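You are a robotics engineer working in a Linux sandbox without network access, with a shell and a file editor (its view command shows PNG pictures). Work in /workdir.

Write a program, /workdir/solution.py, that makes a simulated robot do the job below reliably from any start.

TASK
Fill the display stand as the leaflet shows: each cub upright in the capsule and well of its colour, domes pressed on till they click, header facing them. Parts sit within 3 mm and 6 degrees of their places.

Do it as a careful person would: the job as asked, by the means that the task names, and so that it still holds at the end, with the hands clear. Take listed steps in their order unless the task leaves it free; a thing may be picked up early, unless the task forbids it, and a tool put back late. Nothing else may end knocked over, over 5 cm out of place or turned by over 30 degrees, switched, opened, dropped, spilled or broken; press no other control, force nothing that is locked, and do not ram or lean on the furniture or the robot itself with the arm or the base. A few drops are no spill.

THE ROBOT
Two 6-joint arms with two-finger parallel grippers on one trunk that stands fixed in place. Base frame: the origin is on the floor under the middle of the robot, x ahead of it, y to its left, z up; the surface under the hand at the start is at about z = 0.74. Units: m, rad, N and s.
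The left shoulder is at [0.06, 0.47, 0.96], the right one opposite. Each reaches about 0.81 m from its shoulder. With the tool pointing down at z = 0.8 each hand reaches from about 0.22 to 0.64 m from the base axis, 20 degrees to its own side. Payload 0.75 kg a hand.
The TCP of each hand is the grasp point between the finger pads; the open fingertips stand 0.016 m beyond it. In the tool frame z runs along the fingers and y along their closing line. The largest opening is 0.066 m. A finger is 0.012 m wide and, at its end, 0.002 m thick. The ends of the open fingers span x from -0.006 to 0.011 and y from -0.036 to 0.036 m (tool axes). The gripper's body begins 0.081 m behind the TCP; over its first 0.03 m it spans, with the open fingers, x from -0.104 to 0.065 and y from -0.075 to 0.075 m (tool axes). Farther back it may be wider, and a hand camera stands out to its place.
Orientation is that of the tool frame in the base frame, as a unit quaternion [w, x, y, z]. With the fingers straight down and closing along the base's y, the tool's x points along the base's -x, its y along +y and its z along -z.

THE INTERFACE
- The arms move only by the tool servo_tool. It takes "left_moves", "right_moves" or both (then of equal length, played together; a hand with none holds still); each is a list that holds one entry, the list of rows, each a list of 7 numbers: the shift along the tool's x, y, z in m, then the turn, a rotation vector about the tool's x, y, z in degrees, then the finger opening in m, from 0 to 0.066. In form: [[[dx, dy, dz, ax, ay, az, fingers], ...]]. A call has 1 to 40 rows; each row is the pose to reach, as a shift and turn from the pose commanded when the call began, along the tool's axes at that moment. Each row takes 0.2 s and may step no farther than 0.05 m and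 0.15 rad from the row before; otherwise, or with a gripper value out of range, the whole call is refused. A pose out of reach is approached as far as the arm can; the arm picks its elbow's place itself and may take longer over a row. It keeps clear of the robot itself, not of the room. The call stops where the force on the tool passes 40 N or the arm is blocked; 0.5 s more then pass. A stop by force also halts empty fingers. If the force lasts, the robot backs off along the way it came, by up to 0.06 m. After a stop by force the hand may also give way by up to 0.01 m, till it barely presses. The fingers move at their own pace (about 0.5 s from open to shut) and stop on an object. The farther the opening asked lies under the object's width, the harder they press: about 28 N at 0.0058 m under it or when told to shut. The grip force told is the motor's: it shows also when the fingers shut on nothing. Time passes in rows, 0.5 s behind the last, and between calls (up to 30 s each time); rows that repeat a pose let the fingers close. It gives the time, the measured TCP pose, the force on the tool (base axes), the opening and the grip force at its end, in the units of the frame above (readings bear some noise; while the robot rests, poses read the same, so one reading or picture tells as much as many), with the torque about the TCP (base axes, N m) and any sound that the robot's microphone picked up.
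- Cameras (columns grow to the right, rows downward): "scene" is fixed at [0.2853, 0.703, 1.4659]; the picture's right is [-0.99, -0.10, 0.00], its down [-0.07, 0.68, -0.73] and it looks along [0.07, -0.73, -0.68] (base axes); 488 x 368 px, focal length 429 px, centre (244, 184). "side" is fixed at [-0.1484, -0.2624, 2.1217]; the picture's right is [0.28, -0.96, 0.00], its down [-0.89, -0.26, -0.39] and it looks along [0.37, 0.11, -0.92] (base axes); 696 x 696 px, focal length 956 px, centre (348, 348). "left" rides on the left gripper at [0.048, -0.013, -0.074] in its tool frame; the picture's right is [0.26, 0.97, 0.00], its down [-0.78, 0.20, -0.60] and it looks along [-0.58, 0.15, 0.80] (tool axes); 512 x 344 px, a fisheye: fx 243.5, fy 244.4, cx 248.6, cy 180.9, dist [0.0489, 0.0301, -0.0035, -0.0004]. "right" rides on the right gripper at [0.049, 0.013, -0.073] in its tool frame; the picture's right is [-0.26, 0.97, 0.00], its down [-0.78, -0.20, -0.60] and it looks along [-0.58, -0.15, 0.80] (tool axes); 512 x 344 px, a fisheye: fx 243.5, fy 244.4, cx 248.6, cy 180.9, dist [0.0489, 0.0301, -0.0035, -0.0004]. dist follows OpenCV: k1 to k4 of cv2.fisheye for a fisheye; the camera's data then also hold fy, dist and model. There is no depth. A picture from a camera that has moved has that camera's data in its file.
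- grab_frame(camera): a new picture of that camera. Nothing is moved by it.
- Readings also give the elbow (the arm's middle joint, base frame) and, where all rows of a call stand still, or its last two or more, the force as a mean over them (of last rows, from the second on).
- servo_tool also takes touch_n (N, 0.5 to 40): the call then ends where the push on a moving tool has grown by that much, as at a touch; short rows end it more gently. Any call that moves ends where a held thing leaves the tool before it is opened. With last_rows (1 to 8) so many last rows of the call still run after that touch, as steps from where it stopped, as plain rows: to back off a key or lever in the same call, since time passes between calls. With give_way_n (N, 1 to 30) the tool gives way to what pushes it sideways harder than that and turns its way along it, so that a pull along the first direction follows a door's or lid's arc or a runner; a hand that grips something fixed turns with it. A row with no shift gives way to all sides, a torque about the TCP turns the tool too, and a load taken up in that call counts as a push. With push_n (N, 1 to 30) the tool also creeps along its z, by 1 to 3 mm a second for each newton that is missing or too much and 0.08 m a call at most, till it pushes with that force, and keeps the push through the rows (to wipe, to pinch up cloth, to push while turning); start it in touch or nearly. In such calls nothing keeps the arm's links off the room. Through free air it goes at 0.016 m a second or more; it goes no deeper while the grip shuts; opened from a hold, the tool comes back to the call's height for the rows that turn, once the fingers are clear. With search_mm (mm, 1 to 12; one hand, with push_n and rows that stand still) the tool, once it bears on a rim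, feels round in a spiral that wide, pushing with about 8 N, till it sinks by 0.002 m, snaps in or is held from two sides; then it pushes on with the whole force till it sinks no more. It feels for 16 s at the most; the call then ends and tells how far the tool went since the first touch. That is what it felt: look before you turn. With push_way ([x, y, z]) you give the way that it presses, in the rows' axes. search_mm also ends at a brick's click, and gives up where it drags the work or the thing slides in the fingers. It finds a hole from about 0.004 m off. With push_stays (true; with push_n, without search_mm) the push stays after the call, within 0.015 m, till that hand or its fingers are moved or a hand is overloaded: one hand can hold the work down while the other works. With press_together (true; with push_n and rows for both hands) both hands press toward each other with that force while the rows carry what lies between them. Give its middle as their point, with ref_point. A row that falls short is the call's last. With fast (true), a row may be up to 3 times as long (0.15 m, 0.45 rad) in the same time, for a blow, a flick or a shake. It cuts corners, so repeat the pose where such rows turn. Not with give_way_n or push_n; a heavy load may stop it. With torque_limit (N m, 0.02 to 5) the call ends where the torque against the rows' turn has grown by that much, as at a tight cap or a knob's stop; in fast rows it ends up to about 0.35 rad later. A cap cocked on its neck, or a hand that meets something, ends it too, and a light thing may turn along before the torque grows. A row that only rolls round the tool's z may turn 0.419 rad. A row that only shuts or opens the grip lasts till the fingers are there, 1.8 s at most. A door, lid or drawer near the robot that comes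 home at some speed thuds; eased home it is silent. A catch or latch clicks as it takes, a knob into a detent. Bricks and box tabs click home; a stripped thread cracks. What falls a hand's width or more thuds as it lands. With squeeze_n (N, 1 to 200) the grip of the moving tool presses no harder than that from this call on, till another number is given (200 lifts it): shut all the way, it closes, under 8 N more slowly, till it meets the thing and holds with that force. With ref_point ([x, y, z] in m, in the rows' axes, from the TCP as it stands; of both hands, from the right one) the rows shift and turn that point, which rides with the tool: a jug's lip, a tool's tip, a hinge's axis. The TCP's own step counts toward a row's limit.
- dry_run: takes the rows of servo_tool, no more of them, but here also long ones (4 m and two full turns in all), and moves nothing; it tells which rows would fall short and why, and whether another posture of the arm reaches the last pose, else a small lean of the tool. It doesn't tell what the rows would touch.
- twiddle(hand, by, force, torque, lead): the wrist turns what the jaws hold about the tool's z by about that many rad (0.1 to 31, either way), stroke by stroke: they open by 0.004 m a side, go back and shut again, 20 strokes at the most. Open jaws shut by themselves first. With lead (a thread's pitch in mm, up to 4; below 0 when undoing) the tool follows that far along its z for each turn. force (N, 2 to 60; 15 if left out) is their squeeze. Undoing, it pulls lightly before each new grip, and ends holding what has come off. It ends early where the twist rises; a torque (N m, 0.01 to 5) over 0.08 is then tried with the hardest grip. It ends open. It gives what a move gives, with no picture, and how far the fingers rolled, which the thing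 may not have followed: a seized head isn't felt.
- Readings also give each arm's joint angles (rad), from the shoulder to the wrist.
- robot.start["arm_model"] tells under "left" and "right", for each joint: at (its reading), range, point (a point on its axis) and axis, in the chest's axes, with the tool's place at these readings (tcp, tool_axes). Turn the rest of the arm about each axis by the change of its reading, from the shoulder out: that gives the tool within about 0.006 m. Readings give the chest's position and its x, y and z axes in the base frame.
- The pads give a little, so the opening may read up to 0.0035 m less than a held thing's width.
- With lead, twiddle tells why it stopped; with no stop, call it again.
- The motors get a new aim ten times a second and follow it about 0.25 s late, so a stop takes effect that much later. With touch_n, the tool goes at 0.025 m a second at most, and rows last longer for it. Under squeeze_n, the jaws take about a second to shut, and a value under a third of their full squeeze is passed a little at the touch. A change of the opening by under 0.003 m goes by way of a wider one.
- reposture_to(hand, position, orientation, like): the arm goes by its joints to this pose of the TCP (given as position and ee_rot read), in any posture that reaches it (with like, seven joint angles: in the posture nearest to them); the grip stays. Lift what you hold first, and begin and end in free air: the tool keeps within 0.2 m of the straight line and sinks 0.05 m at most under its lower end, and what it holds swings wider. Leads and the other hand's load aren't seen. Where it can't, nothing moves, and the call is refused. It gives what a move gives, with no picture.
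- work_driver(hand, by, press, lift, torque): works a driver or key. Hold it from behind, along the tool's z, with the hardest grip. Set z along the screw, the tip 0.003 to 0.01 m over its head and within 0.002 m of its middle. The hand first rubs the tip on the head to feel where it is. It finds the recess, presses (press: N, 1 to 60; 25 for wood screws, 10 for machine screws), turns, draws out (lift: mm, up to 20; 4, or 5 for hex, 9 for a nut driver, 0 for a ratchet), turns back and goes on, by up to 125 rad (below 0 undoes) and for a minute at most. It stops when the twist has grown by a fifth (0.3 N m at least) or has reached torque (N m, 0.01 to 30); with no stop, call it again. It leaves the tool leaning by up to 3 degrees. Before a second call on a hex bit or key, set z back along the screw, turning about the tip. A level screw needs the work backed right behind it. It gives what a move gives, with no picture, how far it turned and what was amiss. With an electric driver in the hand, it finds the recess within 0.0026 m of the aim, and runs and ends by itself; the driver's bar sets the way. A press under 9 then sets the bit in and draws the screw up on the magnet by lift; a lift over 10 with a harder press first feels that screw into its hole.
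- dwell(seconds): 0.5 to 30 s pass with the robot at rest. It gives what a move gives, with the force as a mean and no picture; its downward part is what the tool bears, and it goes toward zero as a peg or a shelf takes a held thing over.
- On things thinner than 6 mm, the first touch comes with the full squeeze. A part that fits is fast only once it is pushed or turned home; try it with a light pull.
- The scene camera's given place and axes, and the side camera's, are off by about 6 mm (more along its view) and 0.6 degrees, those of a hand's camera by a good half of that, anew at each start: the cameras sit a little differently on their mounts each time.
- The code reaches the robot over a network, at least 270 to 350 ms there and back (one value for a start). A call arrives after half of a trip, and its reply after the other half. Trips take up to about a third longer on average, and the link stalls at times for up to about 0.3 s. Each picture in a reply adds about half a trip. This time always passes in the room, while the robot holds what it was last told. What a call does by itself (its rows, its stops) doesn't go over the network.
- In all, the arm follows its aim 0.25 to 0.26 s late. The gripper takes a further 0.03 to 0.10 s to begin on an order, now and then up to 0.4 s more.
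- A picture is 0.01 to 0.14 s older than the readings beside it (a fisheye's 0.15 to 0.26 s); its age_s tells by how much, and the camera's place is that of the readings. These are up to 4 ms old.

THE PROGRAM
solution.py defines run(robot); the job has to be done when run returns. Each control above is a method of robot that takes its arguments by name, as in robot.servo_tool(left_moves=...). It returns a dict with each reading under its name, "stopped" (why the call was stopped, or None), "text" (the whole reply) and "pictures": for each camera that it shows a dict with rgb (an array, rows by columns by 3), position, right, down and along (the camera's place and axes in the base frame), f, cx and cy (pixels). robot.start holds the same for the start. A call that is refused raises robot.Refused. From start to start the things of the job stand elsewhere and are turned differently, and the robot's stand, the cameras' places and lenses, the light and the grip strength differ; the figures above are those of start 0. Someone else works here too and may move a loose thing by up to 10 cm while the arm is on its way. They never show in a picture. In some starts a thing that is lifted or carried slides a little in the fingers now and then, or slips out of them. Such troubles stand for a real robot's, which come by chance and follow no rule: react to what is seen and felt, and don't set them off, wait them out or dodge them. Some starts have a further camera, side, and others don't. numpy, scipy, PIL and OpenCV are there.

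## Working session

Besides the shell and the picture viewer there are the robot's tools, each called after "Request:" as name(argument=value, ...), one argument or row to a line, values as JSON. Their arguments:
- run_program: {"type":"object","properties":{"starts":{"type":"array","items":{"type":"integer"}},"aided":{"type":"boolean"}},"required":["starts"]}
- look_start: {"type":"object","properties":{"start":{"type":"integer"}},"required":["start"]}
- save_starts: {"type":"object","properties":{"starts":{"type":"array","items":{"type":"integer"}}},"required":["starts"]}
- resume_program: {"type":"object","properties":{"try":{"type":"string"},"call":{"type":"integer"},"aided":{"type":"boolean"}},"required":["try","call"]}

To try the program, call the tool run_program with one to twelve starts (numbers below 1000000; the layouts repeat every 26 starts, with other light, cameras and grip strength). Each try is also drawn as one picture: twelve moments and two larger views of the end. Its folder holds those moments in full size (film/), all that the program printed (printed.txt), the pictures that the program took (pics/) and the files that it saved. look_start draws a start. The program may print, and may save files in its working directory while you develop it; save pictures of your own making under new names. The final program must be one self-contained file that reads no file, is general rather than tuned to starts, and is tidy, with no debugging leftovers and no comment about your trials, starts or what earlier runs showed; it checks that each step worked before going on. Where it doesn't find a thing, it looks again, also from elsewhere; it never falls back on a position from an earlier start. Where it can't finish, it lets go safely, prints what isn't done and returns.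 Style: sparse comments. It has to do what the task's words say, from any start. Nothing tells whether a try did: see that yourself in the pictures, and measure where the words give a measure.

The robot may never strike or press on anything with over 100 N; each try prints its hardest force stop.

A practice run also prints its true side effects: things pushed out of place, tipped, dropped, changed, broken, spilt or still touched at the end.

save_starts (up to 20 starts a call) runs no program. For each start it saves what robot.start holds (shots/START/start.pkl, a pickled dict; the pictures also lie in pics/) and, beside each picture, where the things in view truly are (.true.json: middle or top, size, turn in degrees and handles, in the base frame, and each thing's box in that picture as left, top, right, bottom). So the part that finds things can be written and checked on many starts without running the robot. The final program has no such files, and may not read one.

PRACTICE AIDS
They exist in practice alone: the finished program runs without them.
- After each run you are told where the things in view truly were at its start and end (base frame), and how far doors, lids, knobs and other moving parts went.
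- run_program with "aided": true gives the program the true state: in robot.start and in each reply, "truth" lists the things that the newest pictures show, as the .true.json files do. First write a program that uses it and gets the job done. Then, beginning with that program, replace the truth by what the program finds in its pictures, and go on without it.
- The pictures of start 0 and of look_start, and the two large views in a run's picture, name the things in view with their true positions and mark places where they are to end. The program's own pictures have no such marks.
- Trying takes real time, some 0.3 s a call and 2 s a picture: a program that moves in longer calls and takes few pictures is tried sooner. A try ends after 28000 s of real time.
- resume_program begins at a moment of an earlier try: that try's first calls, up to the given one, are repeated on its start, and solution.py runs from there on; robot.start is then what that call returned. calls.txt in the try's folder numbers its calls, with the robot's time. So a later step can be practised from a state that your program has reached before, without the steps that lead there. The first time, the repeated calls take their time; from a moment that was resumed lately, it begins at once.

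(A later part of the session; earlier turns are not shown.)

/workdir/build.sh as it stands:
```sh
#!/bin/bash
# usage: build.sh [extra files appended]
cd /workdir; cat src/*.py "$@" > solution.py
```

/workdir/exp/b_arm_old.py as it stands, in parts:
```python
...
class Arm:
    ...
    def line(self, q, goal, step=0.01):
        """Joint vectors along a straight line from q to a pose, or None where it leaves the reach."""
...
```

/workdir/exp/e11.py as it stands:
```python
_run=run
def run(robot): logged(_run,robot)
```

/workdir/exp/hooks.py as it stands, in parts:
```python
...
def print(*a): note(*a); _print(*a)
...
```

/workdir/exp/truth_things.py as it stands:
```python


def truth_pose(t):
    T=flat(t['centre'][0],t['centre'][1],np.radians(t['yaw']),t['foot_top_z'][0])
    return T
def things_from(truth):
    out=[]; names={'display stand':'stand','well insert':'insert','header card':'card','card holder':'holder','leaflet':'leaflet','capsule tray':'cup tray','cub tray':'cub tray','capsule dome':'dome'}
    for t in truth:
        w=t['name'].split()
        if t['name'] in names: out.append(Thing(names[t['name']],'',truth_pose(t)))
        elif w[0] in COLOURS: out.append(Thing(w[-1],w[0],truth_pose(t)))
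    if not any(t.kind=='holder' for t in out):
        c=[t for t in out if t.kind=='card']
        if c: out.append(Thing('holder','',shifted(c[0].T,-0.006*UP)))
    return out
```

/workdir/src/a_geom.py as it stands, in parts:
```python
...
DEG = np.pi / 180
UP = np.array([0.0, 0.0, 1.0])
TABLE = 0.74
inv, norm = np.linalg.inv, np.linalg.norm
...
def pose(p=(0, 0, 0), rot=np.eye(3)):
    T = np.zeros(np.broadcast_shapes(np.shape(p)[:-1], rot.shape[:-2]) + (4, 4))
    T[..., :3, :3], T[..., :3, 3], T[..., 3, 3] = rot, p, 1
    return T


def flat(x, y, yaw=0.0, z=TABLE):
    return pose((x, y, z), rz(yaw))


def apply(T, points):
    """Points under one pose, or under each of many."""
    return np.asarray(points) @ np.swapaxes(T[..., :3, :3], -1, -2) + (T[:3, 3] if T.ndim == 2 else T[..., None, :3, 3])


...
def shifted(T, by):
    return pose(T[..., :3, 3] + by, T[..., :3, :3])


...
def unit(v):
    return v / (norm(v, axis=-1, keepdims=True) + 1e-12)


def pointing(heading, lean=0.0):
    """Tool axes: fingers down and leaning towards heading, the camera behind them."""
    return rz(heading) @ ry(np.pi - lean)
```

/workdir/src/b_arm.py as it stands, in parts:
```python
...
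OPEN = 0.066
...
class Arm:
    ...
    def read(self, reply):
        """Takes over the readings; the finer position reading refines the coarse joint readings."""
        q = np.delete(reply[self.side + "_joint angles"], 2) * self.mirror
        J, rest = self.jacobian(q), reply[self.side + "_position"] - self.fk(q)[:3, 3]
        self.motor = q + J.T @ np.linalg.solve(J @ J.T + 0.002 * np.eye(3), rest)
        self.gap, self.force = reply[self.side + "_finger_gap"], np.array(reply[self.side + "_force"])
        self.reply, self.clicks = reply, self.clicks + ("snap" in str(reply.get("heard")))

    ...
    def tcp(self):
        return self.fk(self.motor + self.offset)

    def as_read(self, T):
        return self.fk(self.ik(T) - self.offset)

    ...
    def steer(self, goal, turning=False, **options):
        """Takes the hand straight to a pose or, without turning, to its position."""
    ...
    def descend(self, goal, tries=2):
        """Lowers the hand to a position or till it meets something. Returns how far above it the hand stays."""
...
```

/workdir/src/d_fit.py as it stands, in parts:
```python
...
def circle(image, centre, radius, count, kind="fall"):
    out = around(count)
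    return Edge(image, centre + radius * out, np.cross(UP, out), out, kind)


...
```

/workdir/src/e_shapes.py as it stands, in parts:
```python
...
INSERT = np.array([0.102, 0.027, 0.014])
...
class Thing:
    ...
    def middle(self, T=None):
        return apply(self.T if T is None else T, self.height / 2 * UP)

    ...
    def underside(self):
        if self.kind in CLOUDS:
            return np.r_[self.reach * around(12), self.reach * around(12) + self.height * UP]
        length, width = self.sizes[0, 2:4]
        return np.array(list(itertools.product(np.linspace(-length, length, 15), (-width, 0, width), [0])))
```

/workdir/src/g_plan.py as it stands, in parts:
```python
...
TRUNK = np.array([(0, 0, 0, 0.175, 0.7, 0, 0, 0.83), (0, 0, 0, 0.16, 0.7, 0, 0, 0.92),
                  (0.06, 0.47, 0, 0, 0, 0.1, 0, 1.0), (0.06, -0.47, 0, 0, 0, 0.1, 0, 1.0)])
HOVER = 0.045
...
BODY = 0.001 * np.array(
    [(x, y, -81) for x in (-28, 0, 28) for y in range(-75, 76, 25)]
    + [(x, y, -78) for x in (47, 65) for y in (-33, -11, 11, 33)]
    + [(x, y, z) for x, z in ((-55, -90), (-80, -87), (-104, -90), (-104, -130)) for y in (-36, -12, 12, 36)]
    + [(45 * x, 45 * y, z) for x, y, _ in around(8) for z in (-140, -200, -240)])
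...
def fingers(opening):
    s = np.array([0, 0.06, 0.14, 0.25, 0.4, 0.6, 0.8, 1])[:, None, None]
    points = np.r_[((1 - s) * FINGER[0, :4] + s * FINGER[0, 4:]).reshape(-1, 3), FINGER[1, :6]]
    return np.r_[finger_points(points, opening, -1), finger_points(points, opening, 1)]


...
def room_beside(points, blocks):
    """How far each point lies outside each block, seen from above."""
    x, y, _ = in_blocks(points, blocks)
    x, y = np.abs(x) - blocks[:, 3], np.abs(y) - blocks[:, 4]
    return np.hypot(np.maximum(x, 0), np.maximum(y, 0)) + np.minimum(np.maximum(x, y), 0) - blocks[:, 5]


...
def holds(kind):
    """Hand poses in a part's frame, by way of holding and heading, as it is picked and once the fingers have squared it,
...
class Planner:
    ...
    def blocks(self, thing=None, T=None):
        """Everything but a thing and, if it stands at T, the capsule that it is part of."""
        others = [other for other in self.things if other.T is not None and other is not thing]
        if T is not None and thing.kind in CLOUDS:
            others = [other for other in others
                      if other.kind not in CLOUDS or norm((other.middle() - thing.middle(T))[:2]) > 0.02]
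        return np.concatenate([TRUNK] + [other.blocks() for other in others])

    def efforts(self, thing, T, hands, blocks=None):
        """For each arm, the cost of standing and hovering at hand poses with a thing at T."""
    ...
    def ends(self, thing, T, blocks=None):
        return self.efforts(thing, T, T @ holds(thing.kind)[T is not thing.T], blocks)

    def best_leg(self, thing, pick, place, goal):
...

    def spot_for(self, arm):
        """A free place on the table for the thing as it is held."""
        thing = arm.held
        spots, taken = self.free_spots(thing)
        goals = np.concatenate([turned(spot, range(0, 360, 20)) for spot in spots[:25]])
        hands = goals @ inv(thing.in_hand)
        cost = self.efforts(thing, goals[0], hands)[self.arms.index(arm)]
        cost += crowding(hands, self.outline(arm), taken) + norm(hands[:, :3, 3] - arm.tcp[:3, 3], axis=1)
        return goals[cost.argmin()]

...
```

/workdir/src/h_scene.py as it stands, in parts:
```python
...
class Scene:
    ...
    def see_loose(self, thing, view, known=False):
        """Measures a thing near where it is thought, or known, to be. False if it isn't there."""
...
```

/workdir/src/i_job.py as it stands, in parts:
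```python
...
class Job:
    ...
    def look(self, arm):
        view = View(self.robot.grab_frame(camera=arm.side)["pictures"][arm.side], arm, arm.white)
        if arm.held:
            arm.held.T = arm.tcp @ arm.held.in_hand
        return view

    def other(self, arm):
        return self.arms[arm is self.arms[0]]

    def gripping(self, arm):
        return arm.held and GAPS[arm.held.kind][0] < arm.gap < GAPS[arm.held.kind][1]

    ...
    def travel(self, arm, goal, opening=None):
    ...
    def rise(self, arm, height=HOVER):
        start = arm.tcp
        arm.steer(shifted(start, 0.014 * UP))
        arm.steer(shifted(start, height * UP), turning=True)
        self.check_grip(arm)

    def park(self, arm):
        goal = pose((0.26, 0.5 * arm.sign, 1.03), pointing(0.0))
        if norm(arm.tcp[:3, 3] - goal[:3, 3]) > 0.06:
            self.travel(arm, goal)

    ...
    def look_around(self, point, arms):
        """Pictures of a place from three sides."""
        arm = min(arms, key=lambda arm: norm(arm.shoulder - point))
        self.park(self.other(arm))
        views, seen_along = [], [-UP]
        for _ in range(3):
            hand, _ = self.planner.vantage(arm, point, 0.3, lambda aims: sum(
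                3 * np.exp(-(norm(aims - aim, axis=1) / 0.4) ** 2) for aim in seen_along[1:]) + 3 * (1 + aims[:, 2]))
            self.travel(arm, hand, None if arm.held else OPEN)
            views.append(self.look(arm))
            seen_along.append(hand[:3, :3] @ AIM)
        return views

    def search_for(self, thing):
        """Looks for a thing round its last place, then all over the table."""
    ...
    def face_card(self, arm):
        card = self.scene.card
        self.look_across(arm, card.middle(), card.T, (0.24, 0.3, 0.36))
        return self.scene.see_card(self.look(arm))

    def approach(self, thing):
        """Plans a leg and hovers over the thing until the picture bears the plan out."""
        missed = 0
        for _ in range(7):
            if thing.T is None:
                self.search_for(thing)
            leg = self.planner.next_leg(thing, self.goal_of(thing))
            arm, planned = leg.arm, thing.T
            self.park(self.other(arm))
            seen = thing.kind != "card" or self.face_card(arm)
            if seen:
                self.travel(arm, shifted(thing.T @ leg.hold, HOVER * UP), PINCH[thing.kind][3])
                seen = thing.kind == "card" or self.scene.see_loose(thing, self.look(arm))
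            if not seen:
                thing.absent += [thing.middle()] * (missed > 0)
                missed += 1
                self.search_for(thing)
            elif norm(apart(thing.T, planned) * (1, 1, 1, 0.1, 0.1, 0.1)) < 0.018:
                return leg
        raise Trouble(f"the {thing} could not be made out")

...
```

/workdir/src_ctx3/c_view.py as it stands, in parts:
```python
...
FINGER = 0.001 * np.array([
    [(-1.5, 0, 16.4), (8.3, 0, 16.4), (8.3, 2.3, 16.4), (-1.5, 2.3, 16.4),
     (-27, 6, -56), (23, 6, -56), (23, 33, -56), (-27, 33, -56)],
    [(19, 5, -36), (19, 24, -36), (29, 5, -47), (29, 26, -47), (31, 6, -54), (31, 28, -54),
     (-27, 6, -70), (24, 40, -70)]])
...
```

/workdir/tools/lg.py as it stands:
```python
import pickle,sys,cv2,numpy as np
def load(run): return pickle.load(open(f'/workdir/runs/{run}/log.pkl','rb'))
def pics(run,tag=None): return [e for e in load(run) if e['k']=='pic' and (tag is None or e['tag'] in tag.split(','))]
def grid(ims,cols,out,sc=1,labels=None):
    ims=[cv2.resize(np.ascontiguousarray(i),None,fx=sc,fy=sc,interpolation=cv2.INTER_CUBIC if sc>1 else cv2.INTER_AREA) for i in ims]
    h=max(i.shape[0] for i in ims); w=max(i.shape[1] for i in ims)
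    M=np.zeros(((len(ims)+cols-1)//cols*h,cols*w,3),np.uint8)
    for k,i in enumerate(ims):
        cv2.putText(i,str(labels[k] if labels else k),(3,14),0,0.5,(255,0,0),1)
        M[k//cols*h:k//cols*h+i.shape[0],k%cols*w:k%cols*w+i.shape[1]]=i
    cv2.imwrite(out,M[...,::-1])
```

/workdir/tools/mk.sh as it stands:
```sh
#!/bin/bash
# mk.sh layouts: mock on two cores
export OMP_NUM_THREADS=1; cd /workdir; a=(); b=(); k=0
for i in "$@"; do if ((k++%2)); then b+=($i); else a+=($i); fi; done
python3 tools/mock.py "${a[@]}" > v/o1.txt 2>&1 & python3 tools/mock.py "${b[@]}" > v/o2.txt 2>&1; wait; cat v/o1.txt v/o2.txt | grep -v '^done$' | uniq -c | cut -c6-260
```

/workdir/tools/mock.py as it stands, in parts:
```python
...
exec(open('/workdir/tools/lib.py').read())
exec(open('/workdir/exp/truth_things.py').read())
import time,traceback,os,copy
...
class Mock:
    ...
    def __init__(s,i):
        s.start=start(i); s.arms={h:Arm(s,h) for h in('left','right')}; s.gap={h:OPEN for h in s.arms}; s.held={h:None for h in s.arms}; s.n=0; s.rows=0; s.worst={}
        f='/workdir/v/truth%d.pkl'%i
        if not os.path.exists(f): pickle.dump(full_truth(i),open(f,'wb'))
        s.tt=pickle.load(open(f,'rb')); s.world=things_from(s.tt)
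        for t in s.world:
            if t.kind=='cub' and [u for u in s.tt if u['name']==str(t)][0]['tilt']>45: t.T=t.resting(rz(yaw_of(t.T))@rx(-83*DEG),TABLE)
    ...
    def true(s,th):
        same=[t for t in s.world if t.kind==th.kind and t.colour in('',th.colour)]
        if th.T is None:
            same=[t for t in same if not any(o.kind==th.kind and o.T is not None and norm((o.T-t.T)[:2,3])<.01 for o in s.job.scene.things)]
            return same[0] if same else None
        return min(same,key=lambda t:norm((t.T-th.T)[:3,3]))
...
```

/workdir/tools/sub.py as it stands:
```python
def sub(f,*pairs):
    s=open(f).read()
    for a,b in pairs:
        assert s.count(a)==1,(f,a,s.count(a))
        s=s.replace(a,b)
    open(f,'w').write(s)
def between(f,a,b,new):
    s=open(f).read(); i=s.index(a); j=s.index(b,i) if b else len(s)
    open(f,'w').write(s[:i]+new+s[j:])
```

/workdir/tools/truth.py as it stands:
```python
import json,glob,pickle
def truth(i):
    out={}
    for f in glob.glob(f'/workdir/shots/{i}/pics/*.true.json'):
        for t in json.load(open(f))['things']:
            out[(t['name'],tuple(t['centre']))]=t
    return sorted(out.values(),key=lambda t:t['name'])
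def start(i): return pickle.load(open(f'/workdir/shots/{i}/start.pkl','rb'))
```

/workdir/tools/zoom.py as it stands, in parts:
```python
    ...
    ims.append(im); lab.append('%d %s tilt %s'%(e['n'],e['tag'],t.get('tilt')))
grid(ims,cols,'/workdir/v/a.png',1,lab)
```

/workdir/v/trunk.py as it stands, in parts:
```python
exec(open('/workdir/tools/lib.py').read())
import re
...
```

```bash
cd /workdir; cat tools/lib.py | head -50; cat > tools/map.py <<'E'
# map.py layouts: top view of true layout
exec(open('/workdir/tools/lib.py').read())
exec(open('/workdir/exp/truth_things.py').read())
ims=[]
for i in [int(a) for a in sys.argv[1:]]:
    W=things_from(pickle.load(open('/workdir/v/truth%d.pkl'%i,'rb')))
    S=700; im=np.full((600,800,3),255,np.uint8)
    def P(x,y): return (int(400-y*S),int(600-(x-0.0)*S*0.98))
    for t in W:
        for b in t.blocks():
            col={'pink':(200,100,255),'blue':(255,120,0),'yellow':(0,200,220)}.get(t.colour,(0,0,0))
            if b[5]>0: cv2.circle(im,P(b[0],b[1]),int(b[5]*S),col,1)
            else:
                c=apply(flat(b[0],b[1],b[2]),np.array([(1,1,0),(1,-1,0),(-1,-1,0),(-1,1,0)])*(b[3],b[4],0)); cv2.polylines(im,[np.array([P(*p[:2]) for p in c])],True,col,1)
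        if t.kind not in('cup','dome','cub'): cv2.putText(im,t.kind,P(*t.middle()[:2]),0,.4,(0,0,200),1)
    for s in(1,-1): cv2.circle(im,P(.06,.47*s),int(.585*S),(180,180,180),1); cv2.circle(im,P(.06,.47*s),5,(0,0,0),-1)
    cv2.line(im,P(.175,.6),P(.175,-.6),(100,100,100),1); cv2.putText(im,str(i),(10,25),0,.8,(0,0,0),2)
    ims.append(im)
while len(ims)%2: ims.append(ims[-1]*0+255)
cv2.imwrite('/workdir/v/a.png',np.vstack([np.hstack(ims[k:k+2]) for k in range(0,len(ims),2)]))
E
python3 tools/map.py 17 23 8 25
```

```text
import glob,sys,pickle
sys.path.insert(0,'/workdir/tools')
for _f in sorted(glob.glob('/workdir/src/*.py')): exec(compile(open(_f).read(),_f,'exec'))
from lg import load,pics,grid
from truth import truth,start
np.set_printoptions(precision=3,suppress=True,linewidth=200)
class Fake:
    def __init__(s,st): s.start=st
def tT(t,z=None): return flat(t['centre'][0],t['centre'][1],np.radians(t['yaw']),t['foot_top_z'][0] if z is None else z)
def views(run,tags=None):
    i=int(run.split('start')[1]); st=start(i); arms={}; out=[]
    for s in('left','right'):
        A=arms[s]=Arm(Fake(st),s); A.v0=View(st['pictures'][s],A); find_mount(A,[A.v0])
    for e in pics(run,tags):
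        A=arms[e['h']]; A.motor=A.ik(camera_pose(e['pic'])@inv(A.given_mount)); A.gap=e['g']; v=View(e['pic'],A,A.v0.white); v.tag=e['tag']; v.truth=e['truth']; v.raw=e['pic']['rgb']; out.append(v)
    return arms,out
def show(v,sc=2):
    return cv2.resize(np.clip(v.rgb*170,0,255).astype(np.uint8),None,fx=sc,fy=sc,interpolation=cv2.INTER_CUBIC)
def dots(im,uv,sc=2,col=(255,0,0),r=1):
    for u in np.reshape(uv,(-1,2)):
        if np.abs(u).max()<5000: cv2.circle(im,tuple(np.round((u+.5)*sc-.5).astype(int).tolist()),r,col,-1)
def tr(i,name): return [t for t in truth(i) if t['name']==name][0]
def calib_truth(run,arms,V,name='well insert',shape=None,sel=None):
    shape=shape or insert_edges
    i=int(run.split('start')[1]); T0=tT(tr(i,name)); S=[]
    for v in V:
        if sel and v.tag not in sel: continue
        if not v.clear(v.project(apply(T0,np.array([[-.07,0,0],[0,0,0],[.07,0,0]])))).sum()>=2: continue
        T=search([v],shape,T0,0.03,0.002,np.radians([-4,0,4])); T,q,t=fit([v],shape,T,[.05,.05,.02,.1,.1,.2],(6,4,3,2))
        if q>0.6 and len(t[0][0])>120: S.append((v,t[0]))
    for A in arms.values():
        mine=[s for s in S if s[0].arm is A]
        if not mine: continue
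        def f(x,sc):
            A.offset=x[:6]; return np.concatenate([softened(misses(v.lens,inv(v.pose)@T0@flat(*x[6:],0),t),sc)/np.sqrt(len(t[0])/10) for v,t in mine]+[x[:6]/.04,x[6:]/[.0003,.0003,.005]])
        x=np.zeros(9)
        for sc in(30,1): x=x+solve(lambda d:f(x+d,sc),9,30)
        f(x,1); print(run,A.side,len(mine),np.degrees(x[:6]),x[6:]*1000,np.round([np.median(abs(misses(v.lens,inv(v.pose)@T0@flat(*x[6:],0),t))) for v,t in mine],1))
def ortho(v,T,xr,yr,res,ax=(0,1),c=0):
    a,b=np.meshgrid(np.arange(xr[0],xr[1],res),np.arange(yr[1],yr[0],-res)); P=np.full(a.shape+(3,),float(c)); P[...,ax[0]]=a; P[...,ax[1]]=b
    return sample(v.rgb,v.project(apply(T,P)),cv2.INTER_CUBIC)
def views(run,tags=None):
    L=load(run); i=int(run.split('start')[1]); st=L[0]['start'] if L[0]['k']=='start' else start(i); arms={}; out=[]
    for s in('left','right'):
        A=arms[s]=Arm(Fake(st),s); A.v0=View(st['pictures'][s],A); find_mount(A,[A.v0])
    for e in L:
        if e['k']!='pic' or (tags and e['tag'] not in tags.split(',')): continue
        if e.get('cam') in('scene','side'): v=View(e['pic'])
        else:
            A=arms[e['h']]; A.motor=A.ik(camera_pose(e['pic'])@inv(A.given_mount)); A.gap=e['g']; v=View(e['pic'],A,A.v0.white)
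```

View /workdir/v/a.png

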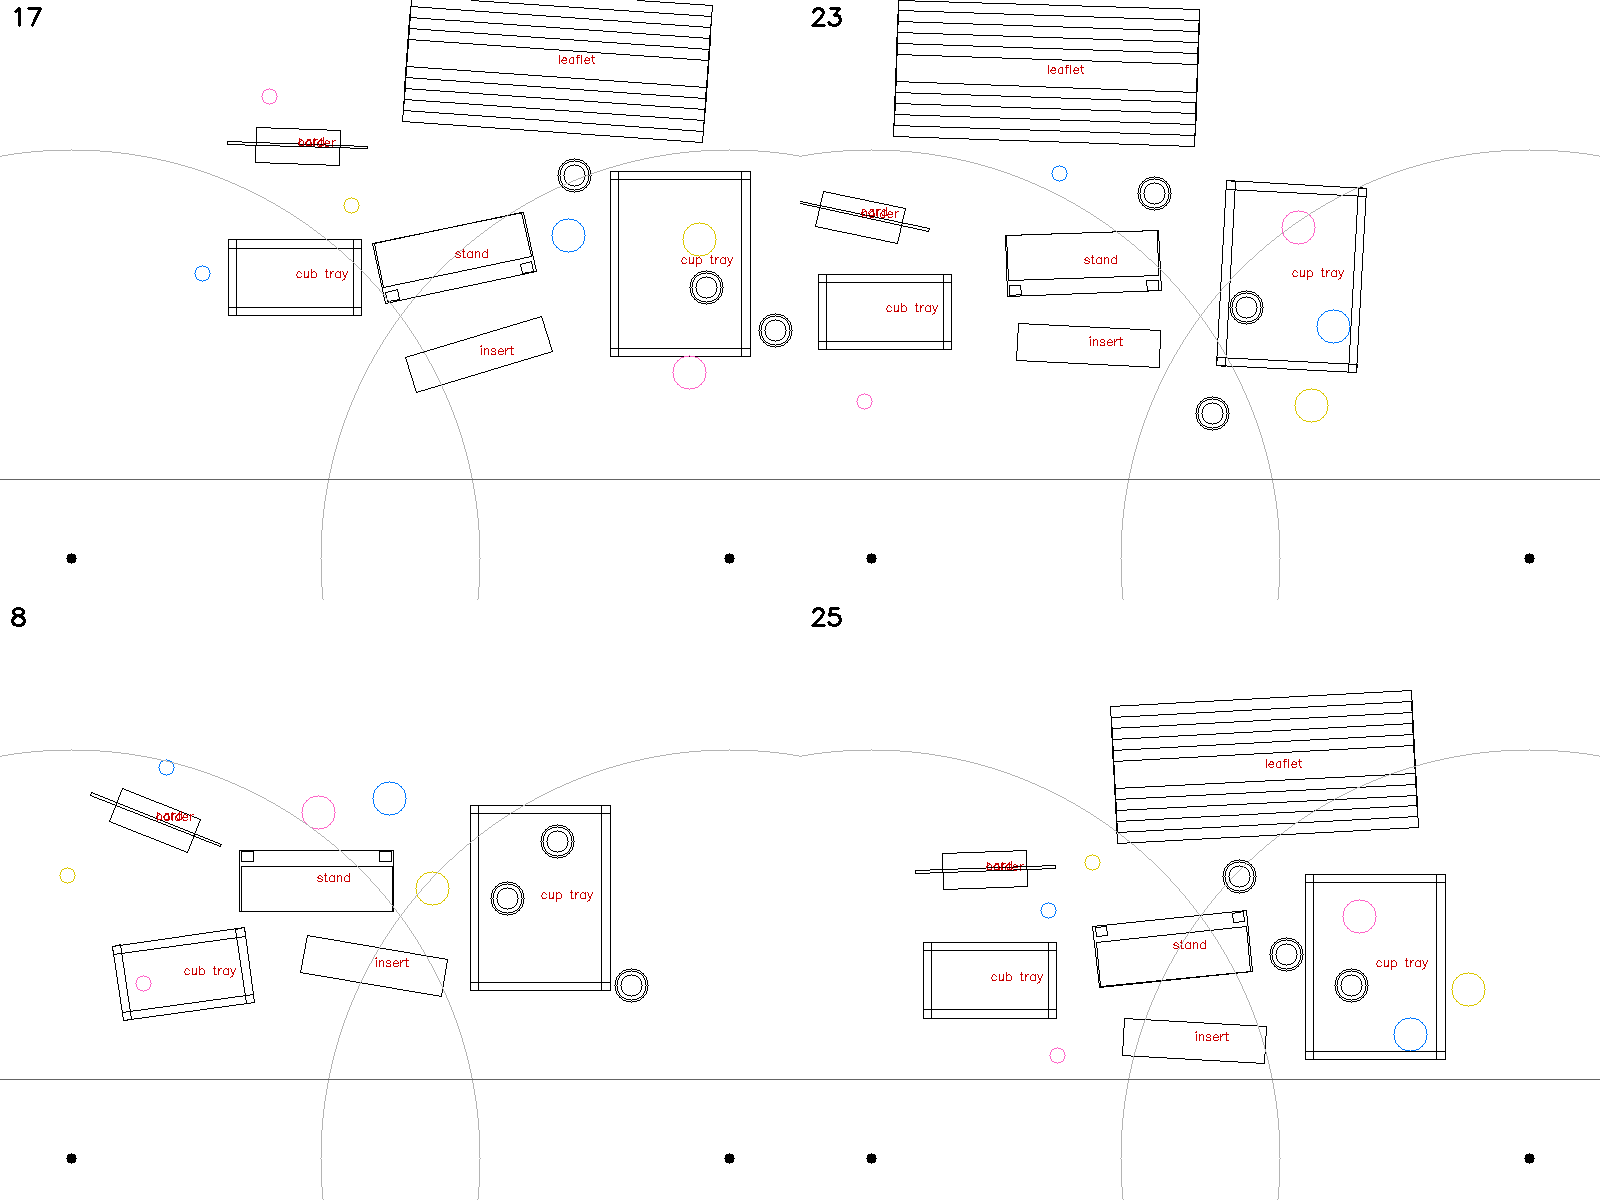

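```bash
cd /workdir; python3 - <<'E'
exec(open('tools/sub.py').read())
sub('src/g_plan.py',('''        return self.efforts(thing, T, T @ holds(thing.kind)[T is not thing.T], blocks)
''','''        hands, T = holds(thing.kind)[T is not thing.T], shifted(T, max(TABLE - T[2, 3], 0) * UP)
        return self.efforts(thing, T, T @ hands, blocks)
'''),('''    def spot_for(self, arm):''','''    def push_for(self, thing, leg):
        """The shift that a long part needs away from the trunk, as far as there is room, for a hand to fit over it."""
        away = unit(thing.T[:3, 1] * (1, 1, 0)) * np.sign(thing.T[0, 1])
        lack = TRUNK[0, 3] + 0.008 - apply(leg.arm.as_read(thing.T @ leg.hold), BODY)[:, 0].min()
        blocks = self.blocks(thing)[len(TRUNK):]
        for shift in np.arange(lack, 0.011, -0.002):
            if room_beside(apply(shifted(thing.T, shift * away), thing.underside()), blocks).min() > 0.01:
                return shift * away
        return None

    def spot_for(self, arm):'''))
sub('src/i_job.py',('''            self.park(self.other(arm))
            seen = thing.kind != "card" or self.face_card(arm)
''','''            self.park(self.other(arm))
            shift = self.planner.push_for(thing, leg) if thing.kind == "insert" else None
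            if shift is not None:
                self.push(arm, thing, shift)
                continue
            seen = thing.kind != "card" or self.face_card(arm)
'''),('''    def approach(self, thing):''','''    def push(self, arm, thing, shift):
        """Shifts the insert by its long side with the open fingers."""
        way, planned = unit(shift), thing.T
        hand = pose(planned[:3, 3] - (INSERT[1] + 0.004) * way + 0.019 * UP, pointing(np.arctan2(way[1], way[0]), -28 * DEG))
        self.travel(arm, shifted(hand, HOVER * UP), OPEN)
        if not self.scene.see_loose(thing, self.look(arm)):
            self.search_for(thing)
        elif norm((thing.T - planned)[:3, 3]) < 0.015:
            hand = shifted(hand, (thing.T - planned)[:3, 3])
            arm.steer(shifted(hand, 0.016 * UP), turning=True)
            arm.descend(hand)
            arm.steer(shifted(hand, shift + 0.006 * way))
            self.rise(arm)
            thing.T = shifted(thing.T, shift)

    def approach(self, thing):'''))
E
cat > tools/mock_more.py <<'E'
_push=Job.push
def push(s,arm,thing,shift):
    w=R.true(thing); _push(s,arm,thing,shift); w.T=shifted(w.T,shift); R.legs.append('push%s%.0f9'%(arm.side[0],1000*norm(shift)))
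Job.push=push
E
python3 - <<'E'
exec(open('/workdir/tools/lib.py').read())
H=pose((0,0,0.019),pointing(0.,-28*DEG))
P=apply(H,FINGER[0])*1000; print(P); print((apply(H,BODY)*1000).min(0))
E
WHY=1 tools/mk.sh 8 16 18 25
```

```text
[[ -6.375   0.      3.815]
 [-15.028   0.      8.416]
 [-15.028   2.3     8.416]
 [ -6.375   2.3     3.815]
 [ 50.13    6.     55.769]
 [  5.983   6.     79.243]
 [  5.983  33.     79.243]
 [ 50.13   33.     55.769]]
[-20.773 -75.     49.64 ]
 1 the yellow cup is not in the left hand
 1   blue cub at [0.63  0.333 0.758] pick 23 place 0 | lean -22 slack 0.10 strain 1 fing 0 body 22 holder 52 card 74
 1 8 n 392 slack 0.04 bcubL31 pdomR4 legs 14 54s -22/0 -22/50 -22/0 -22/0
 1 18 n 339 slack 0.00 insR8 pushr119 bcubR5 legs 13 45s -38/0 -30/40 -30/0
 1   insert at [ 0.24  -0.025  0.747] pick 308 place 0 | lean -10 slack 0.42 strain 0 fing 233 body 75 stand 66 cub tray 141
 1 16 n 365 slack 0.04 insR318 pushr179 bcubL4 carL5 legs 13 63s -22/0 -38/90 -15/0
 1   insert at [0.232 0.008 0.747] pick 933 place 0 | lean 40 slack -0.04 strain 3 fing 3205 body 112583 stand 92 pink dome 157
 1 25 n 340 slack 0.16 insR935 pushr319 ycubL4 legs 13 61s -22/90 -15/90 -22/10
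```

```bash
cd /workdir; python3 - <<'E'
exec(open('tools/sub.py').read())
sub('src/i_job.py',('(INSERT[1] + 0.004) * way + 0.019 * UP, pointing(np.arctan2(way[1], way[0]), -28 * DEG))','(INSERT[1] + 0.011) * way + 0.019 * UP, pointing(np.arctan2(way[1], way[0]), -31 * DEG))'))
E
cat >> tools/mock_more.py <<'E'
_take=Job.take
def take(s,arm,thing):
    _take(s,arm,thing)
    if not s.gripping(arm): print('miss',thing,R.true(thing).T[:3,3],thing.T[:3,3],arm.tcp[:3,3],arm.gap,R.held[arm.side] and str(R.held[arm.side][0]))
Job.take=take
E
tools/mk.sh 8
```

```text
 1 miss yellow cup [ 0.454 -0.046  0.74 ] [ 0.454 -0.046  0.74 ] [ 0.448 -0.041  0.767] 0.053 insert
 1 the yellow cup is not in the left hand
 1 8 n 392 slack 0.04 bcubL31 pdomR4 legs 14 52s -22/0 -22/50 -22/0 -22/0
```

```bash
cd /workdir; ./build.sh exp/hooks.py exp/e11.py; cat tools/sum.py
```

```text
# sum.py RUNPREFIX: a short account of each run: notes, and the true errors of the parts at the end
exec(open('/workdir/tools/lib.py').read())
for d in sorted(glob.glob('/workdir/runs/'+sys.argv[1]+'*')):
    run=d.split('/')[-1]; L=load(run); print('==',run); n=0; pics_=[e for e in L if e['k']=='pic']; last=None; line=''
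    for e in L:
        n=e.get('n',n)
        if e['k']=='pic': last=e
        if e['k']=='call' and e['o'].get('stopped'): print('  ',n,'STOP',e['who'][-2:],e['o']['stopped'][:110])
        if e['k']=='note':
            if not e['text'].startswith('placed'): print('  ',n,e['text'][:300]); continue
            w=e['text'].split(); T=last['truth'] or []; st=[t for t in T if t['name']=='display stand']; s=''
            name=' '.join(w[1:w.index([x for x in w if x.startswith('[')][0])]); kind=name.split()[-1]; col=name.split()[0] if ' ' in name else ''
            if st:
                S=Scene(); G=tT(st[0])@S.place_of(Thing(kind,col) if col else getattr(S,kind)); c=Thing(kind).middle(G)
                ts=[t for t in T if t['name'].endswith(kind) and (kind=='dome' or t['name'].startswith(col))]
                if ts:
                    t=min(ts,key=lambda t:norm(t['centre']-c)); dd=(t['centre']-c)*1000
                    s='true %.1f %.1f t%d'%(norm(dd[:2]),dd[2],t['tilt'])+('' if kind in ROUND else ' y%d'%np.degrees(wrap(np.radians(t['yaw'])-yaw_of(G))))
            if len(sys.argv)>2: print('  ',n,' '.join(e['text'][7:].replace('[','').replace(']',' q').split()),'|',s)
```

Request:
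run_program(
  starts=[25,16,8,23,22,0,9,20],
  aided=true,
)

```text
start 25: the program did not end by itself; ended at 924 s after 404 calls; force stops 0; side effects: display cub blue is still touched; picture: runs/027_start25/film.png
truly, at the start (base frame, m): display stand middle [0.366, 0.039, 0.759], turned -84.0 degrees; well insert middle [0.232, 0.008, 0.747], turned -93.0 degrees; header card middle [0.482, 0.307, 0.801], turned -88.0 degrees; pink capsule cup middle [0.413, -0.228, 0.755], turned -110.0 degrees; pink cub middle [0.21, 0.203, 0.758], turned -95.0 degrees; blue capsule cup middle [0.241, -0.3, 0.755], turned -111.0 degrees; blue cub middle [0.422, 0.216, 0.758], turned -85.0 degrees; yellow capsule cup middle [0.307, -0.384, 0.751], turned -78.0 degrees; yellow cub middle [0.492, 0.154, 0.758], turned 10.0 degrees; capsule dome middle [0.358, -0.124, 0.755], turned -146.0 degrees; capsule dome middle [0.313, -0.217, 0.759], turned -75.0 degrees; capsule dome middle [0.471, -0.056, 0.755], turned -38.0 degrees; cub tray middle [0.32, 0.3, 0.748], turned -90.0 degrees; card holder middle [0.481, 0.307, 0.752], turned -88.0 degrees; capsule tray middle [0.34, -0.25, 0.748], turned -90.0 degrees; leaflet middle [0.631, -0.092, 0.873], turned -87.0 degrees
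truly, at the end (base frame, m): display stand middle [0.366, 0.041, 0.759], turned -84.0 degrees; well insert middle [0.355, 0.039, 0.755], turned -84.0 degrees; header card middle [0.482, 0.307, 0.801], turned -88.0 degrees; pink capsule cup middle [0.348, 0.107, 0.765], turned 16.0 degrees; pink cub middle [0.347, 0.106, 0.776], turned -83.0 degrees; blue capsule cup middle [0.355, 0.039, 0.765], turned 131.0 degrees; blue cub middle [0.354, 0.04, 0.776], turned -84.0 degrees; yellow capsule cup middle [0.362, -0.029, 0.765], turned 146.0 degrees; yellow cub middle [0.492, 0.154, 0.758], turned 10.0 degrees; capsule dome middle [0.358, -0.124, 0.755], turned -146.0 degrees; capsule dome middle [0.313, -0.217, 0.759], turned -75.0 degrees; capsule dome middle [0.471, -0.056, 0.755], turned -38.0 degrees; cub tray middle [0.32, 0.3, 0.748], turned -90.0 degrees; capsule tray middle [0.34, -0.25, 0.748], turned -90.0 degrees; card holder middle [0.481, 0.307, 0.752], turned -88.0 degrees; leaflet middle [0.631, -0.092, 0.873], turned -87.0 degrees
the pink cub does not sit right

start 16: the program ran to its end; ended at 1389 s after 606 calls; force stops 0; side effects: none; picture: runs/027_start16/film.png
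truly, at the start (base frame, m): display stand middle [0.415, -0.003, 0.759], turned -170.0 degrees; well insert middle [0.24, -0.025, 0.747], turned 95.0 degrees; header card middle [0.504, 0.206, 0.801], turned -74.0 degrees; pink capsule cup middle [0.441, -0.163, 0.751], turned 33.0 degrees; pink cub middle [0.343, 0.196, 0.762], turned -157.0 degrees; blue capsule cup middle [0.318, -0.485, 0.751], turned -128.0 degrees; blue cub middle [0.594, 0.171, 0.758], turned 172.0 degrees; yellow capsule cup middle [0.322, -0.189, 0.751], turned 99.0 degrees; yellow cub middle [0.41, 0.091, 0.758], turned 77.0 degrees; capsule dome middle [0.221, -0.307, 0.755], turned 113.0 degrees; capsule dome middle [0.304, -0.401, 0.759], turned -70.0 degrees; capsule dome middle [0.414, -0.482, 0.755], turned -166.0 degrees; capsule tray middle [0.39, -0.35, 0.748], turned -90.0 degrees; cub tray middle [0.361, 0.195, 0.748], turned -88.0 degrees; card holder middle [0.502, 0.205, 0.752], turned -74.0 degrees; leaflet middle [0.701, -0.163, 0.873], turned -92.0 degrees
truly, at the end (base frame, m): display stand middle [0.418, -0.002, 0.759], turned -169.0 degrees; well insert middle [0.416, 0.01, 0.755], turned -169.0 degrees; header card middle [0.425, -0.038, 0.803], turned -169.0 degrees; pink capsule cup middle [0.483, 0.023, 0.765], turned -53.0 degrees; pink cub middle [0.482, 0.023, 0.776], turned -168.0 degrees; blue capsule cup middle [0.416, 0.01, 0.765], turned 161.0 degrees; blue cub middle [0.415, 0.011, 0.776], turned -168.0 degrees; yellow capsule cup middle [0.349, -0.003, 0.765], turned -110.0 degrees; yellow cub middle [0.348, -0.003, 0.776], turned -172.0 degrees; capsule dome middle [0.416, 0.01, 0.787], turned -37.0 degrees; capsule dome middle [0.349, -0.003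, 0.787], turned 90.0 degrees; capsule dome middle [0.483, 0.023, 0.787], turned 136.0 degrees; road wheel middle [0.355, 0.599, 0.751], turned -90.0 degrees; drive gear middle [0.422, 0.595, 0.757], turned 30.0 degrees; capsule tray middle [0.39, -0.35, 0.748], turned -90.0 degrees; gear tray middle [0.39, 0.655, 0.748], turned -90.0 degrees
the pink cub does not sit right
the yellow cub does not sit right
done
calls 606 cpu 228 t 1389.2

start 8: the program ran to its end; ended at 1143 s after 516 calls; force stops 0; side effects: none; picture: runs/027_start8/film.png
truly, at the start (base frame, m): display stand middle [0.465, 0.119, 0.759], turned -90.0 degrees; well insert middle [0.341, 0.037, 0.747], turned -100.0 degrees; header card middle [0.554, 0.349, 0.801], turned -112.0 degrees; pink capsule cup middle [0.565, 0.117, 0.751], turned 164.0 degrees; pink cub middle [0.316, 0.366, 0.762], turned -10.0 degrees; blue capsule cup middle [0.586, 0.015, 0.751], turned 91.0 degrees; blue cub middle [0.63, 0.333, 0.758], turned 106.0 degrees; yellow capsule cup middle [0.454, -0.046, 0.751], turned 32.0 degrees; yellow cub middle [0.473, 0.475, 0.758], turned 52.0 degrees; capsule dome middle [0.522, -0.225, 0.759], turned 81.0 degrees; capsule dome middle [0.439, -0.154, 0.759], turned -75.0 degrees; capsule dome middle [0.312, -0.331, 0.755], turned -118.0 degrees; cub tray middle [0.329, 0.309, 0.748], turned -82.0 degrees; capsule tray middle [0.44, -0.2, 0.748], turned -90.0 degrees; card holder middle [0.553, 0.35, 0.752], turned -112.0 degrees
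truly, at the end (base frame, m): display stand middle [0.467, 0.12, 0.759], turned -90.0 degrees; well insert middle [0.456, 0.121, 0.755], turned -90.0 degrees; header card middle [0.501, 0.12, 0.803], turned -90.0 degrees; pink capsule cup middle [0.456, 0.189, 0.765], turned -121.0 degrees; pink cub middle [0.455, 0.188, 0.776], turned -90.0 degrees; blue capsule cup middle [0.456, 0.121, 0.765], turned 37.0 degrees; blue cub middle [0.455, 0.121, 0.776], turned -88.0 degrees; yellow capsule cup middle [0.456, 0.053, 0.765], turned -14.0 degrees; yellow cub middle [0.455, 0.052, 0.776], turned -89.0 degrees; capsule dome middle [0.456, 0.053, 0.787], turned 150.0 degrees; capsule dome middle [0.456, 0.121, 0.787], turned -104.0 degrees; capsule dome middle [0.456, 0.189, 0.787], turned -105.0 degrees; cub tray middle [0.329, 0.309, 0.748], turned -82.0 degrees; road wheel middle [0.405, 0.749, 0.751], turned -90.0 degrees; drive gear middle [0.472, 0.745, 0.757], turned 30.0 degrees; card holder middle [0.552, 0.35, 0.752], turned -113.0 degrees
the pink cub does not sit right
done
calls 516 cpu 195 t 1143.0

start 23: the program ran to its end; ended at 1125 s after 494 calls; force stops 0; side effects: none; picture: runs/027_start23/film.png
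truly, at the start (base frame, m): display stand middle [0.491, 0.167, 0.759], turned 92.0 degrees; well insert middle [0.371, 0.159, 0.747], turned 87.0 degrees; header card middle [0.56, 0.485, 0.801], turned -102.0 degrees; pink capsule cup middle [0.543, -0.141, 0.755], turned 151.0 degrees; pink cub middle [0.289, 0.48, 0.758], turned -148.0 degrees; blue capsule cup middle [0.399, -0.191, 0.755], turned -171.0 degrees; blue cub middle [0.621, 0.201, 0.758], turned 116.0 degrees; yellow capsule cup middle [0.284, -0.159, 0.751], turned -12.0 degrees; yellow cub middle [0.396, 0.611, 0.758], turned -15.0 degrees; capsule dome middle [0.272, -0.018, 0.755], turned -58.0 degrees; capsule dome middle [0.427, -0.067, 0.759], turned -69.0 degrees; capsule dome middle [0.593, 0.065, 0.755], turned 1.0 degrees; cub tray middle [0.42, 0.45, 0.748], turned -90.0 degrees; card holder middle [0.558, 0.485, 0.752], turned -102.0 degrees; capsule tray middle [0.471, -0.131, 0.748], turned -93.0 degrees; leaflet middle [0.768, 0.219, 0.873], turned -92.0 degrees
truly, at the end (base frame, m): display stand middle [0.493, 0.165, 0.759], turned 92.0 degrees; well insert middle [0.505, 0.165, 0.755], turned 92.0 degrees; header card middle [0.457, 0.163, 0.803], turned 92.0 degrees; pink capsule cup middle [0.507, 0.097, 0.765], turned 121.0 degrees; pink cub middle [0.508, 0.097, 0.776], turned 94.0 degrees; blue capsule cup middle [0.505, 0.165, 0.765], turned 42.0 degrees; blue cub middle [0.506, 0.165, 0.776], turned 91.0 degrees; yellow capsule cup middle [0.502, 0.233, 0.765], turned 10.0 degrees; yellow cub middle [0.503, 0.233, 0.776], turned 95.0 degrees; capsule dome middle [0.507, 0.097, 0.787], turned -26.0 degrees; capsule dome middle [0.505, 0.165, 0.787], turned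 -66.0 degrees; capsule dome middle [0.502, 0.233, 0.787], turned -47.0 degrees; cub tray middle [0.42, 0.45, 0.748], turned -90.0 degrees; body tray middle [0.51, -0.65, 0.748], turned -90.0 degrees; card holder middle [0.558, 0.485, 0.752], turned -103.0 degrees
the pink cub does not sit right
the yellow cub does not sit right
the card could not be made out in the hand
done
calls 494 cpu 198 t 1124.7

start 22: the program ran to its end; ended at 2421 s after 1098 calls; force stops 2, the hardest at 43 N; side effects: none; picture: runs/027_start22/film.png
truly, at the start (base frame, m): display stand middle [0.558, -0.004, 0.759], turned 45.0 degrees; well insert middle [0.37, -0.015, 0.747], turned -93.0 degrees; header card middle [0.615, 0.273, 0.801], turned -100.0 degrees; pink capsule cup middle [0.329, -0.178, 0.751], turned 106.0 degrees; pink cub middle [0.352, 0.204, 0.758], turned -173.0 degrees; blue capsule cup middle [0.615, -0.161, 0.751], turned 72.0 degrees; blue cub middle [0.514, 0.177, 0.762], turned 3.0 degrees; yellow capsule cup middle [0.439, -0.329, 0.755], turned 94.0 degrees; yellow cub middle [0.764, 0.267, 0.758], turned -110.0 degrees; capsule dome middle [0.458, -0.175, 0.755], turned 109.0 degrees; capsule dome middle [0.529, -0.288, 0.759], turned 145.0 degrees; capsule dome middle [0.608, -0.337, 0.759], turned -15.0 degrees; capsule tray middle [0.511, -0.336, 0.748], turned -94.0 degrees; cub tray middle [0.494, 0.24, 0.748], turned -85.0 degrees
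truly, at the end (base frame, m): display stand middle [0.562, -0.004, 0.759], turned 44.0 degrees; well insert middle [0.571, -0.012, 0.755], turned 44.0 degrees; header card middle [0.537, 0.022, 0.803], turned 44.0 degrees; pink capsule cup middle [0.522, -0.06, 0.765], turned -11.0 degrees; pink cub middle [0.523, -0.06, 0.776], turned 40.0 degrees; blue capsule cup middle [0.571, -0.012, 0.765], turned 123.0 degrees; blue cub middle [0.571, -0.013, 0.776], turned 53.0 degrees; yellow capsule cup middle [0.619, 0.036, 0.765], turned 107.0 degrees; yellow cub middle [0.62, 0.035, 0.776], turned 45.0 degrees; capsule dome middle [0.522, -0.06, 0.787], turned 36.0 degrees; capsule dome middle [0.571, -0.012, 0.787], turned 127.0 degrees; capsule dome middle [0.619, 0.036, 0.787], turned 159.0 degrees; road wheel middle [0.455, 0.649, 0.751], turned -90.0 degrees; cub tray middle [0.405, 0.27, 0.748], turned -83.0 degrees; drive gear middle [0.522, 0.645, 0.757], turned 30.0 degrees; capsule tray middle [0.511, -0.336, 0.748], turned -94.0 degrees
the stand was not found
the insert would not go into its seat
done
calls 1098 cpu 463 t 2420.9

start 0: the program ran to its end; ended at 2130 s after 796 calls; force stops 0; side effects: display cub blue on the floor; picture: runs/027_start0/film.png
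truly, at the start (base frame, m): display stand middle [0.499, -0.067, 0.759], turned -19.0 degrees; well insert middle [0.317, -0.052, 0.747], turned -81.0 degrees; header card middle [0.597, 0.255, 0.801], turned -64.0 degrees; pink capsule cup middle [0.548, -0.2, 0.751], turned -144.0 degrees; pink cub middle [0.327, 0.148, 0.758], turned -54.0 degrees; blue capsule cup middle [0.381, -0.489, 0.751], turned -74.0 degrees; blue cub middle [0.501, 0.056, 0.758], turned 168.0 degrees; yellow capsule cup middle [0.599, -0.467, 0.751], turned 86.0 degrees; yellow cub middle [0.379, 0.318, 0.75], turned 78.0 degrees; capsule dome middle [0.263, -0.267, 0.755], turned 142.0 degrees; capsule dome middle [0.43, -0.331, 0.759], turned 171.0 degrees; capsule dome middle [0.516, -0.388, 0.759], turned -90.0 degrees; capsule tray middle [0.44, -0.35, 0.748], turned -90.0 degrees; cub tray middle [0.454, 0.213, 0.748], turned -103.0 degrees
truly, at the end (base frame, m): display stand middle [0.499, -0.067, 0.759], turned -18.0 degrees; well insert middle [0.496, -0.078, 0.755], turned -18.0 degrees; header card middle [0.597, 0.255, 0.801], turned -64.0 degrees; pink capsule cup middle [0.431, -0.057, 0.765], turned -144.0 degrees; pink cub middle [0.43, -0.057, 0.776], turned -16.0 degrees; blue capsule cup middle [0.496, -0.078, 0.765], turned -162.0 degrees; blue cub middle [0.205, 0.389, 0.009], turned 33.0 degrees; yellow capsule cup middle [0.56, -0.1, 0.765], turned 146.0 degrees; yellow cub middle [0.379, 0.318, 0.75], turned 78.0 degrees; capsule dome middle [0.263, -0.267, 0.755], turned 142.0 degrees; capsule dome middle [0.43, -0.331, 0.759], turned 171.0 degrees; capsule dome middle [0.516, -0.388, 0.759], turned -90.0 degrees; road wheel middle [0.405, 0.599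, 0.751], turned -90.0 degrees; drive gear middle [0.472, 0.595, 0.757], turned 30.0 degrees; gear tray middle [0.44, 0.655, 0.748], turned -90.0 degrees; capsule tray middle [0.44, -0.35, 0.748], turned -90.0 degrees
the blue cub is not in the left hand
the blue cub was not found
the blue cub was not found
the blue cub was not found
the blue cub was not found
the blue cub was not found
the blue cub was not found
the blue cub was not found
the blue cub could not be put in place
not done: blue cub, yellow cub, pink dome, blue dome, yellow dome, card
calls 796 cpu 393 t 2129.5

start 9: the program did not end by itself; ended at 163 s after 54 calls; force stops 0; side effects: display insert is still touched; picture: runs/027_start9/film.png
truly, at the start (base frame, m): display stand middle [0.515, -0.025, 0.759], turned -88.0 degrees; well insert middle [0.356, 0.018, 0.747], turned -91.0 degrees; header card middle [0.643, 0.186, 0.801], turned -120.0 degrees; pink capsule cup middle [0.354, -0.178, 0.751], turned -18.0 degrees; pink cub middle [0.63, 0.001, 0.758], turned -162.0 degrees; blue capsule cup middle [0.49, -0.3, 0.755], turned 12.0 degrees; blue cub middle [0.416, 0.363, 0.758], turned -161.0 degrees; yellow capsule cup middle [0.352, -0.485, 0.751], turned -12.0 degrees; yellow cub middle [0.482, 0.356, 0.758], turned 149.0 degrees; capsule dome middle [0.299, -0.294, 0.755], turned 62.0 degrees; capsule dome middle [0.492, -0.486, 0.755], turned 149.0 degrees; capsule dome middle [0.693, -0.35, 0.755], turned 77.0 degrees; capsule tray middle [0.49, -0.35, 0.748], turned -90.0 degrees; cub tray middle [0.47, 0.2, 0.748], turned -90.0 degrees; card holder middle [0.642, 0.187, 0.752], turned -120.0 degrees
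truly, at the end (base frame, m): display stand middle [0.515, -0.025, 0.759], turned -88.0 degrees; well insert middle [0.503, -0.023, 0.835], turned -88.0 degrees; header card middle [0.643, 0.186, 0.801], turned -120.0 degrees; pink capsule cup middle [0.354, -0.178, 0.751], turned -18.0 degrees; pink cub middle [0.63, 0.001, 0.758], turned -162.0 degrees; blue capsule cup middle [0.49, -0.3, 0.755], turned 12.0 degrees; blue cub middle [0.416, 0.363, 0.758], turned -161.0 degrees; yellow capsule cup middle [0.352, -0.485, 0.751], turned -12.0 degrees; yellow cub middle [0.482, 0.356, 0.758], turned 149.0 degrees; capsule dome middle [0.299, -0.294, 0.755], turned 62.0 degrees; capsule dome middle [0.492, -0.486, 0.755], turned 149.0 degrees; capsule dome middle [0.693, -0.35, 0.755], turned 77.0 degrees; cub tray middle [0.47, 0.2, 0.748], turned -90.0 degrees; card holder middle [0.642, 0.187, 0.752], turned -120.0 degrees; leaflet middle [0.833, -0.079, 0.873], turned -90.0 degrees; capsule tray middle [0.49, -0.35, 0.748], turned -90.0 degrees

start 20: the program ran to its end; ended at 1160 s after 517 calls; force stops 0; side effects: none; picture: runs/027_start20/film.png
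truly, at the start (base frame, m): display stand middle [0.47, -0.019, 0.759], turned -85.0 degrees; well insert middle [0.312, 0.037, 0.747], turned 95.0 degrees; header card middle [0.646, 0.246, 0.801], turned -112.0 degrees; pink capsule cup middle [0.44, -0.262, 0.755], turned -90.0 degrees; pink cub middle [0.582, 0.037, 0.758], turned 63.0 degrees; blue capsule cup middle [0.375, -0.436, 0.751], turned -56.0 degrees; blue cub middle [0.532, 0.157, 0.758], turned 3.0 degrees; yellow capsule cup middle [0.44, -0.174, 0.751], turned -175.0 degrees; yellow cub middle [0.304, 0.299, 0.758], turned -56.0 degrees; capsule dome middle [0.364, -0.338, 0.759], turned -90.0 degrees; capsule dome middle [0.307, -0.148, 0.755], turned 139.0 degrees; capsule dome middle [0.486, -0.36, 0.759], turned -96.0 degrees; capsule tray middle [0.44, -0.3, 0.748], turned -90.0 degrees; cub tray middle [0.42, 0.25, 0.748], turned -90.0 degrees; leaflet middle [0.76, -0.128, 0.873], turned -83.0 degrees; card holder middle [0.645, 0.246, 0.752], turned -112.0 degrees
truly, at the end (base frame, m): display stand middle [0.473, -0.016, 0.759], turned -85.0 degrees; well insert middle [0.462, -0.017, 0.755], turned -85.0 degrees; header card middle [0.508, -0.013, 0.803], turned -85.0 degrees; pink capsule cup middle [0.455, 0.051, 0.765], turned -134.0 degrees; pink cub middle [0.453, 0.051, 0.776], turned -84.0 degrees; blue capsule cup middle [0.462, -0.017, 0.765], turned 109.0 degrees; blue cub middle [0.46, -0.017, 0.776], turned -77.0 degrees; yellow capsule cup middle [0.468, -0.084, 0.765], turned 32.0 degrees; yellow cub middle [0.467, -0.084, 0.776], turned -83.0 degrees; capsule dome middle [0.462, -0.017, 0.787], turned 115.0 degrees; capsule dome middle [0.455, 0.051, 0.787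], turned -87.0 degrees; capsule dome middle [0.468, -0.084, 0.787], turned 99.0 degrees; road wheel middle [0.405, 0.649, 0.751], turned -90.0 degrees; collar middle [0.404, 0.708, 0.75], turned -90.0 degrees; drive gear middle [0.472, 0.645, 0.757], turned 30.0 degrees; capsule tray middle [0.44, -0.3, 0.748], turned -90.0 degrees
done
calls 517 cpu 207 t 1159.4
```

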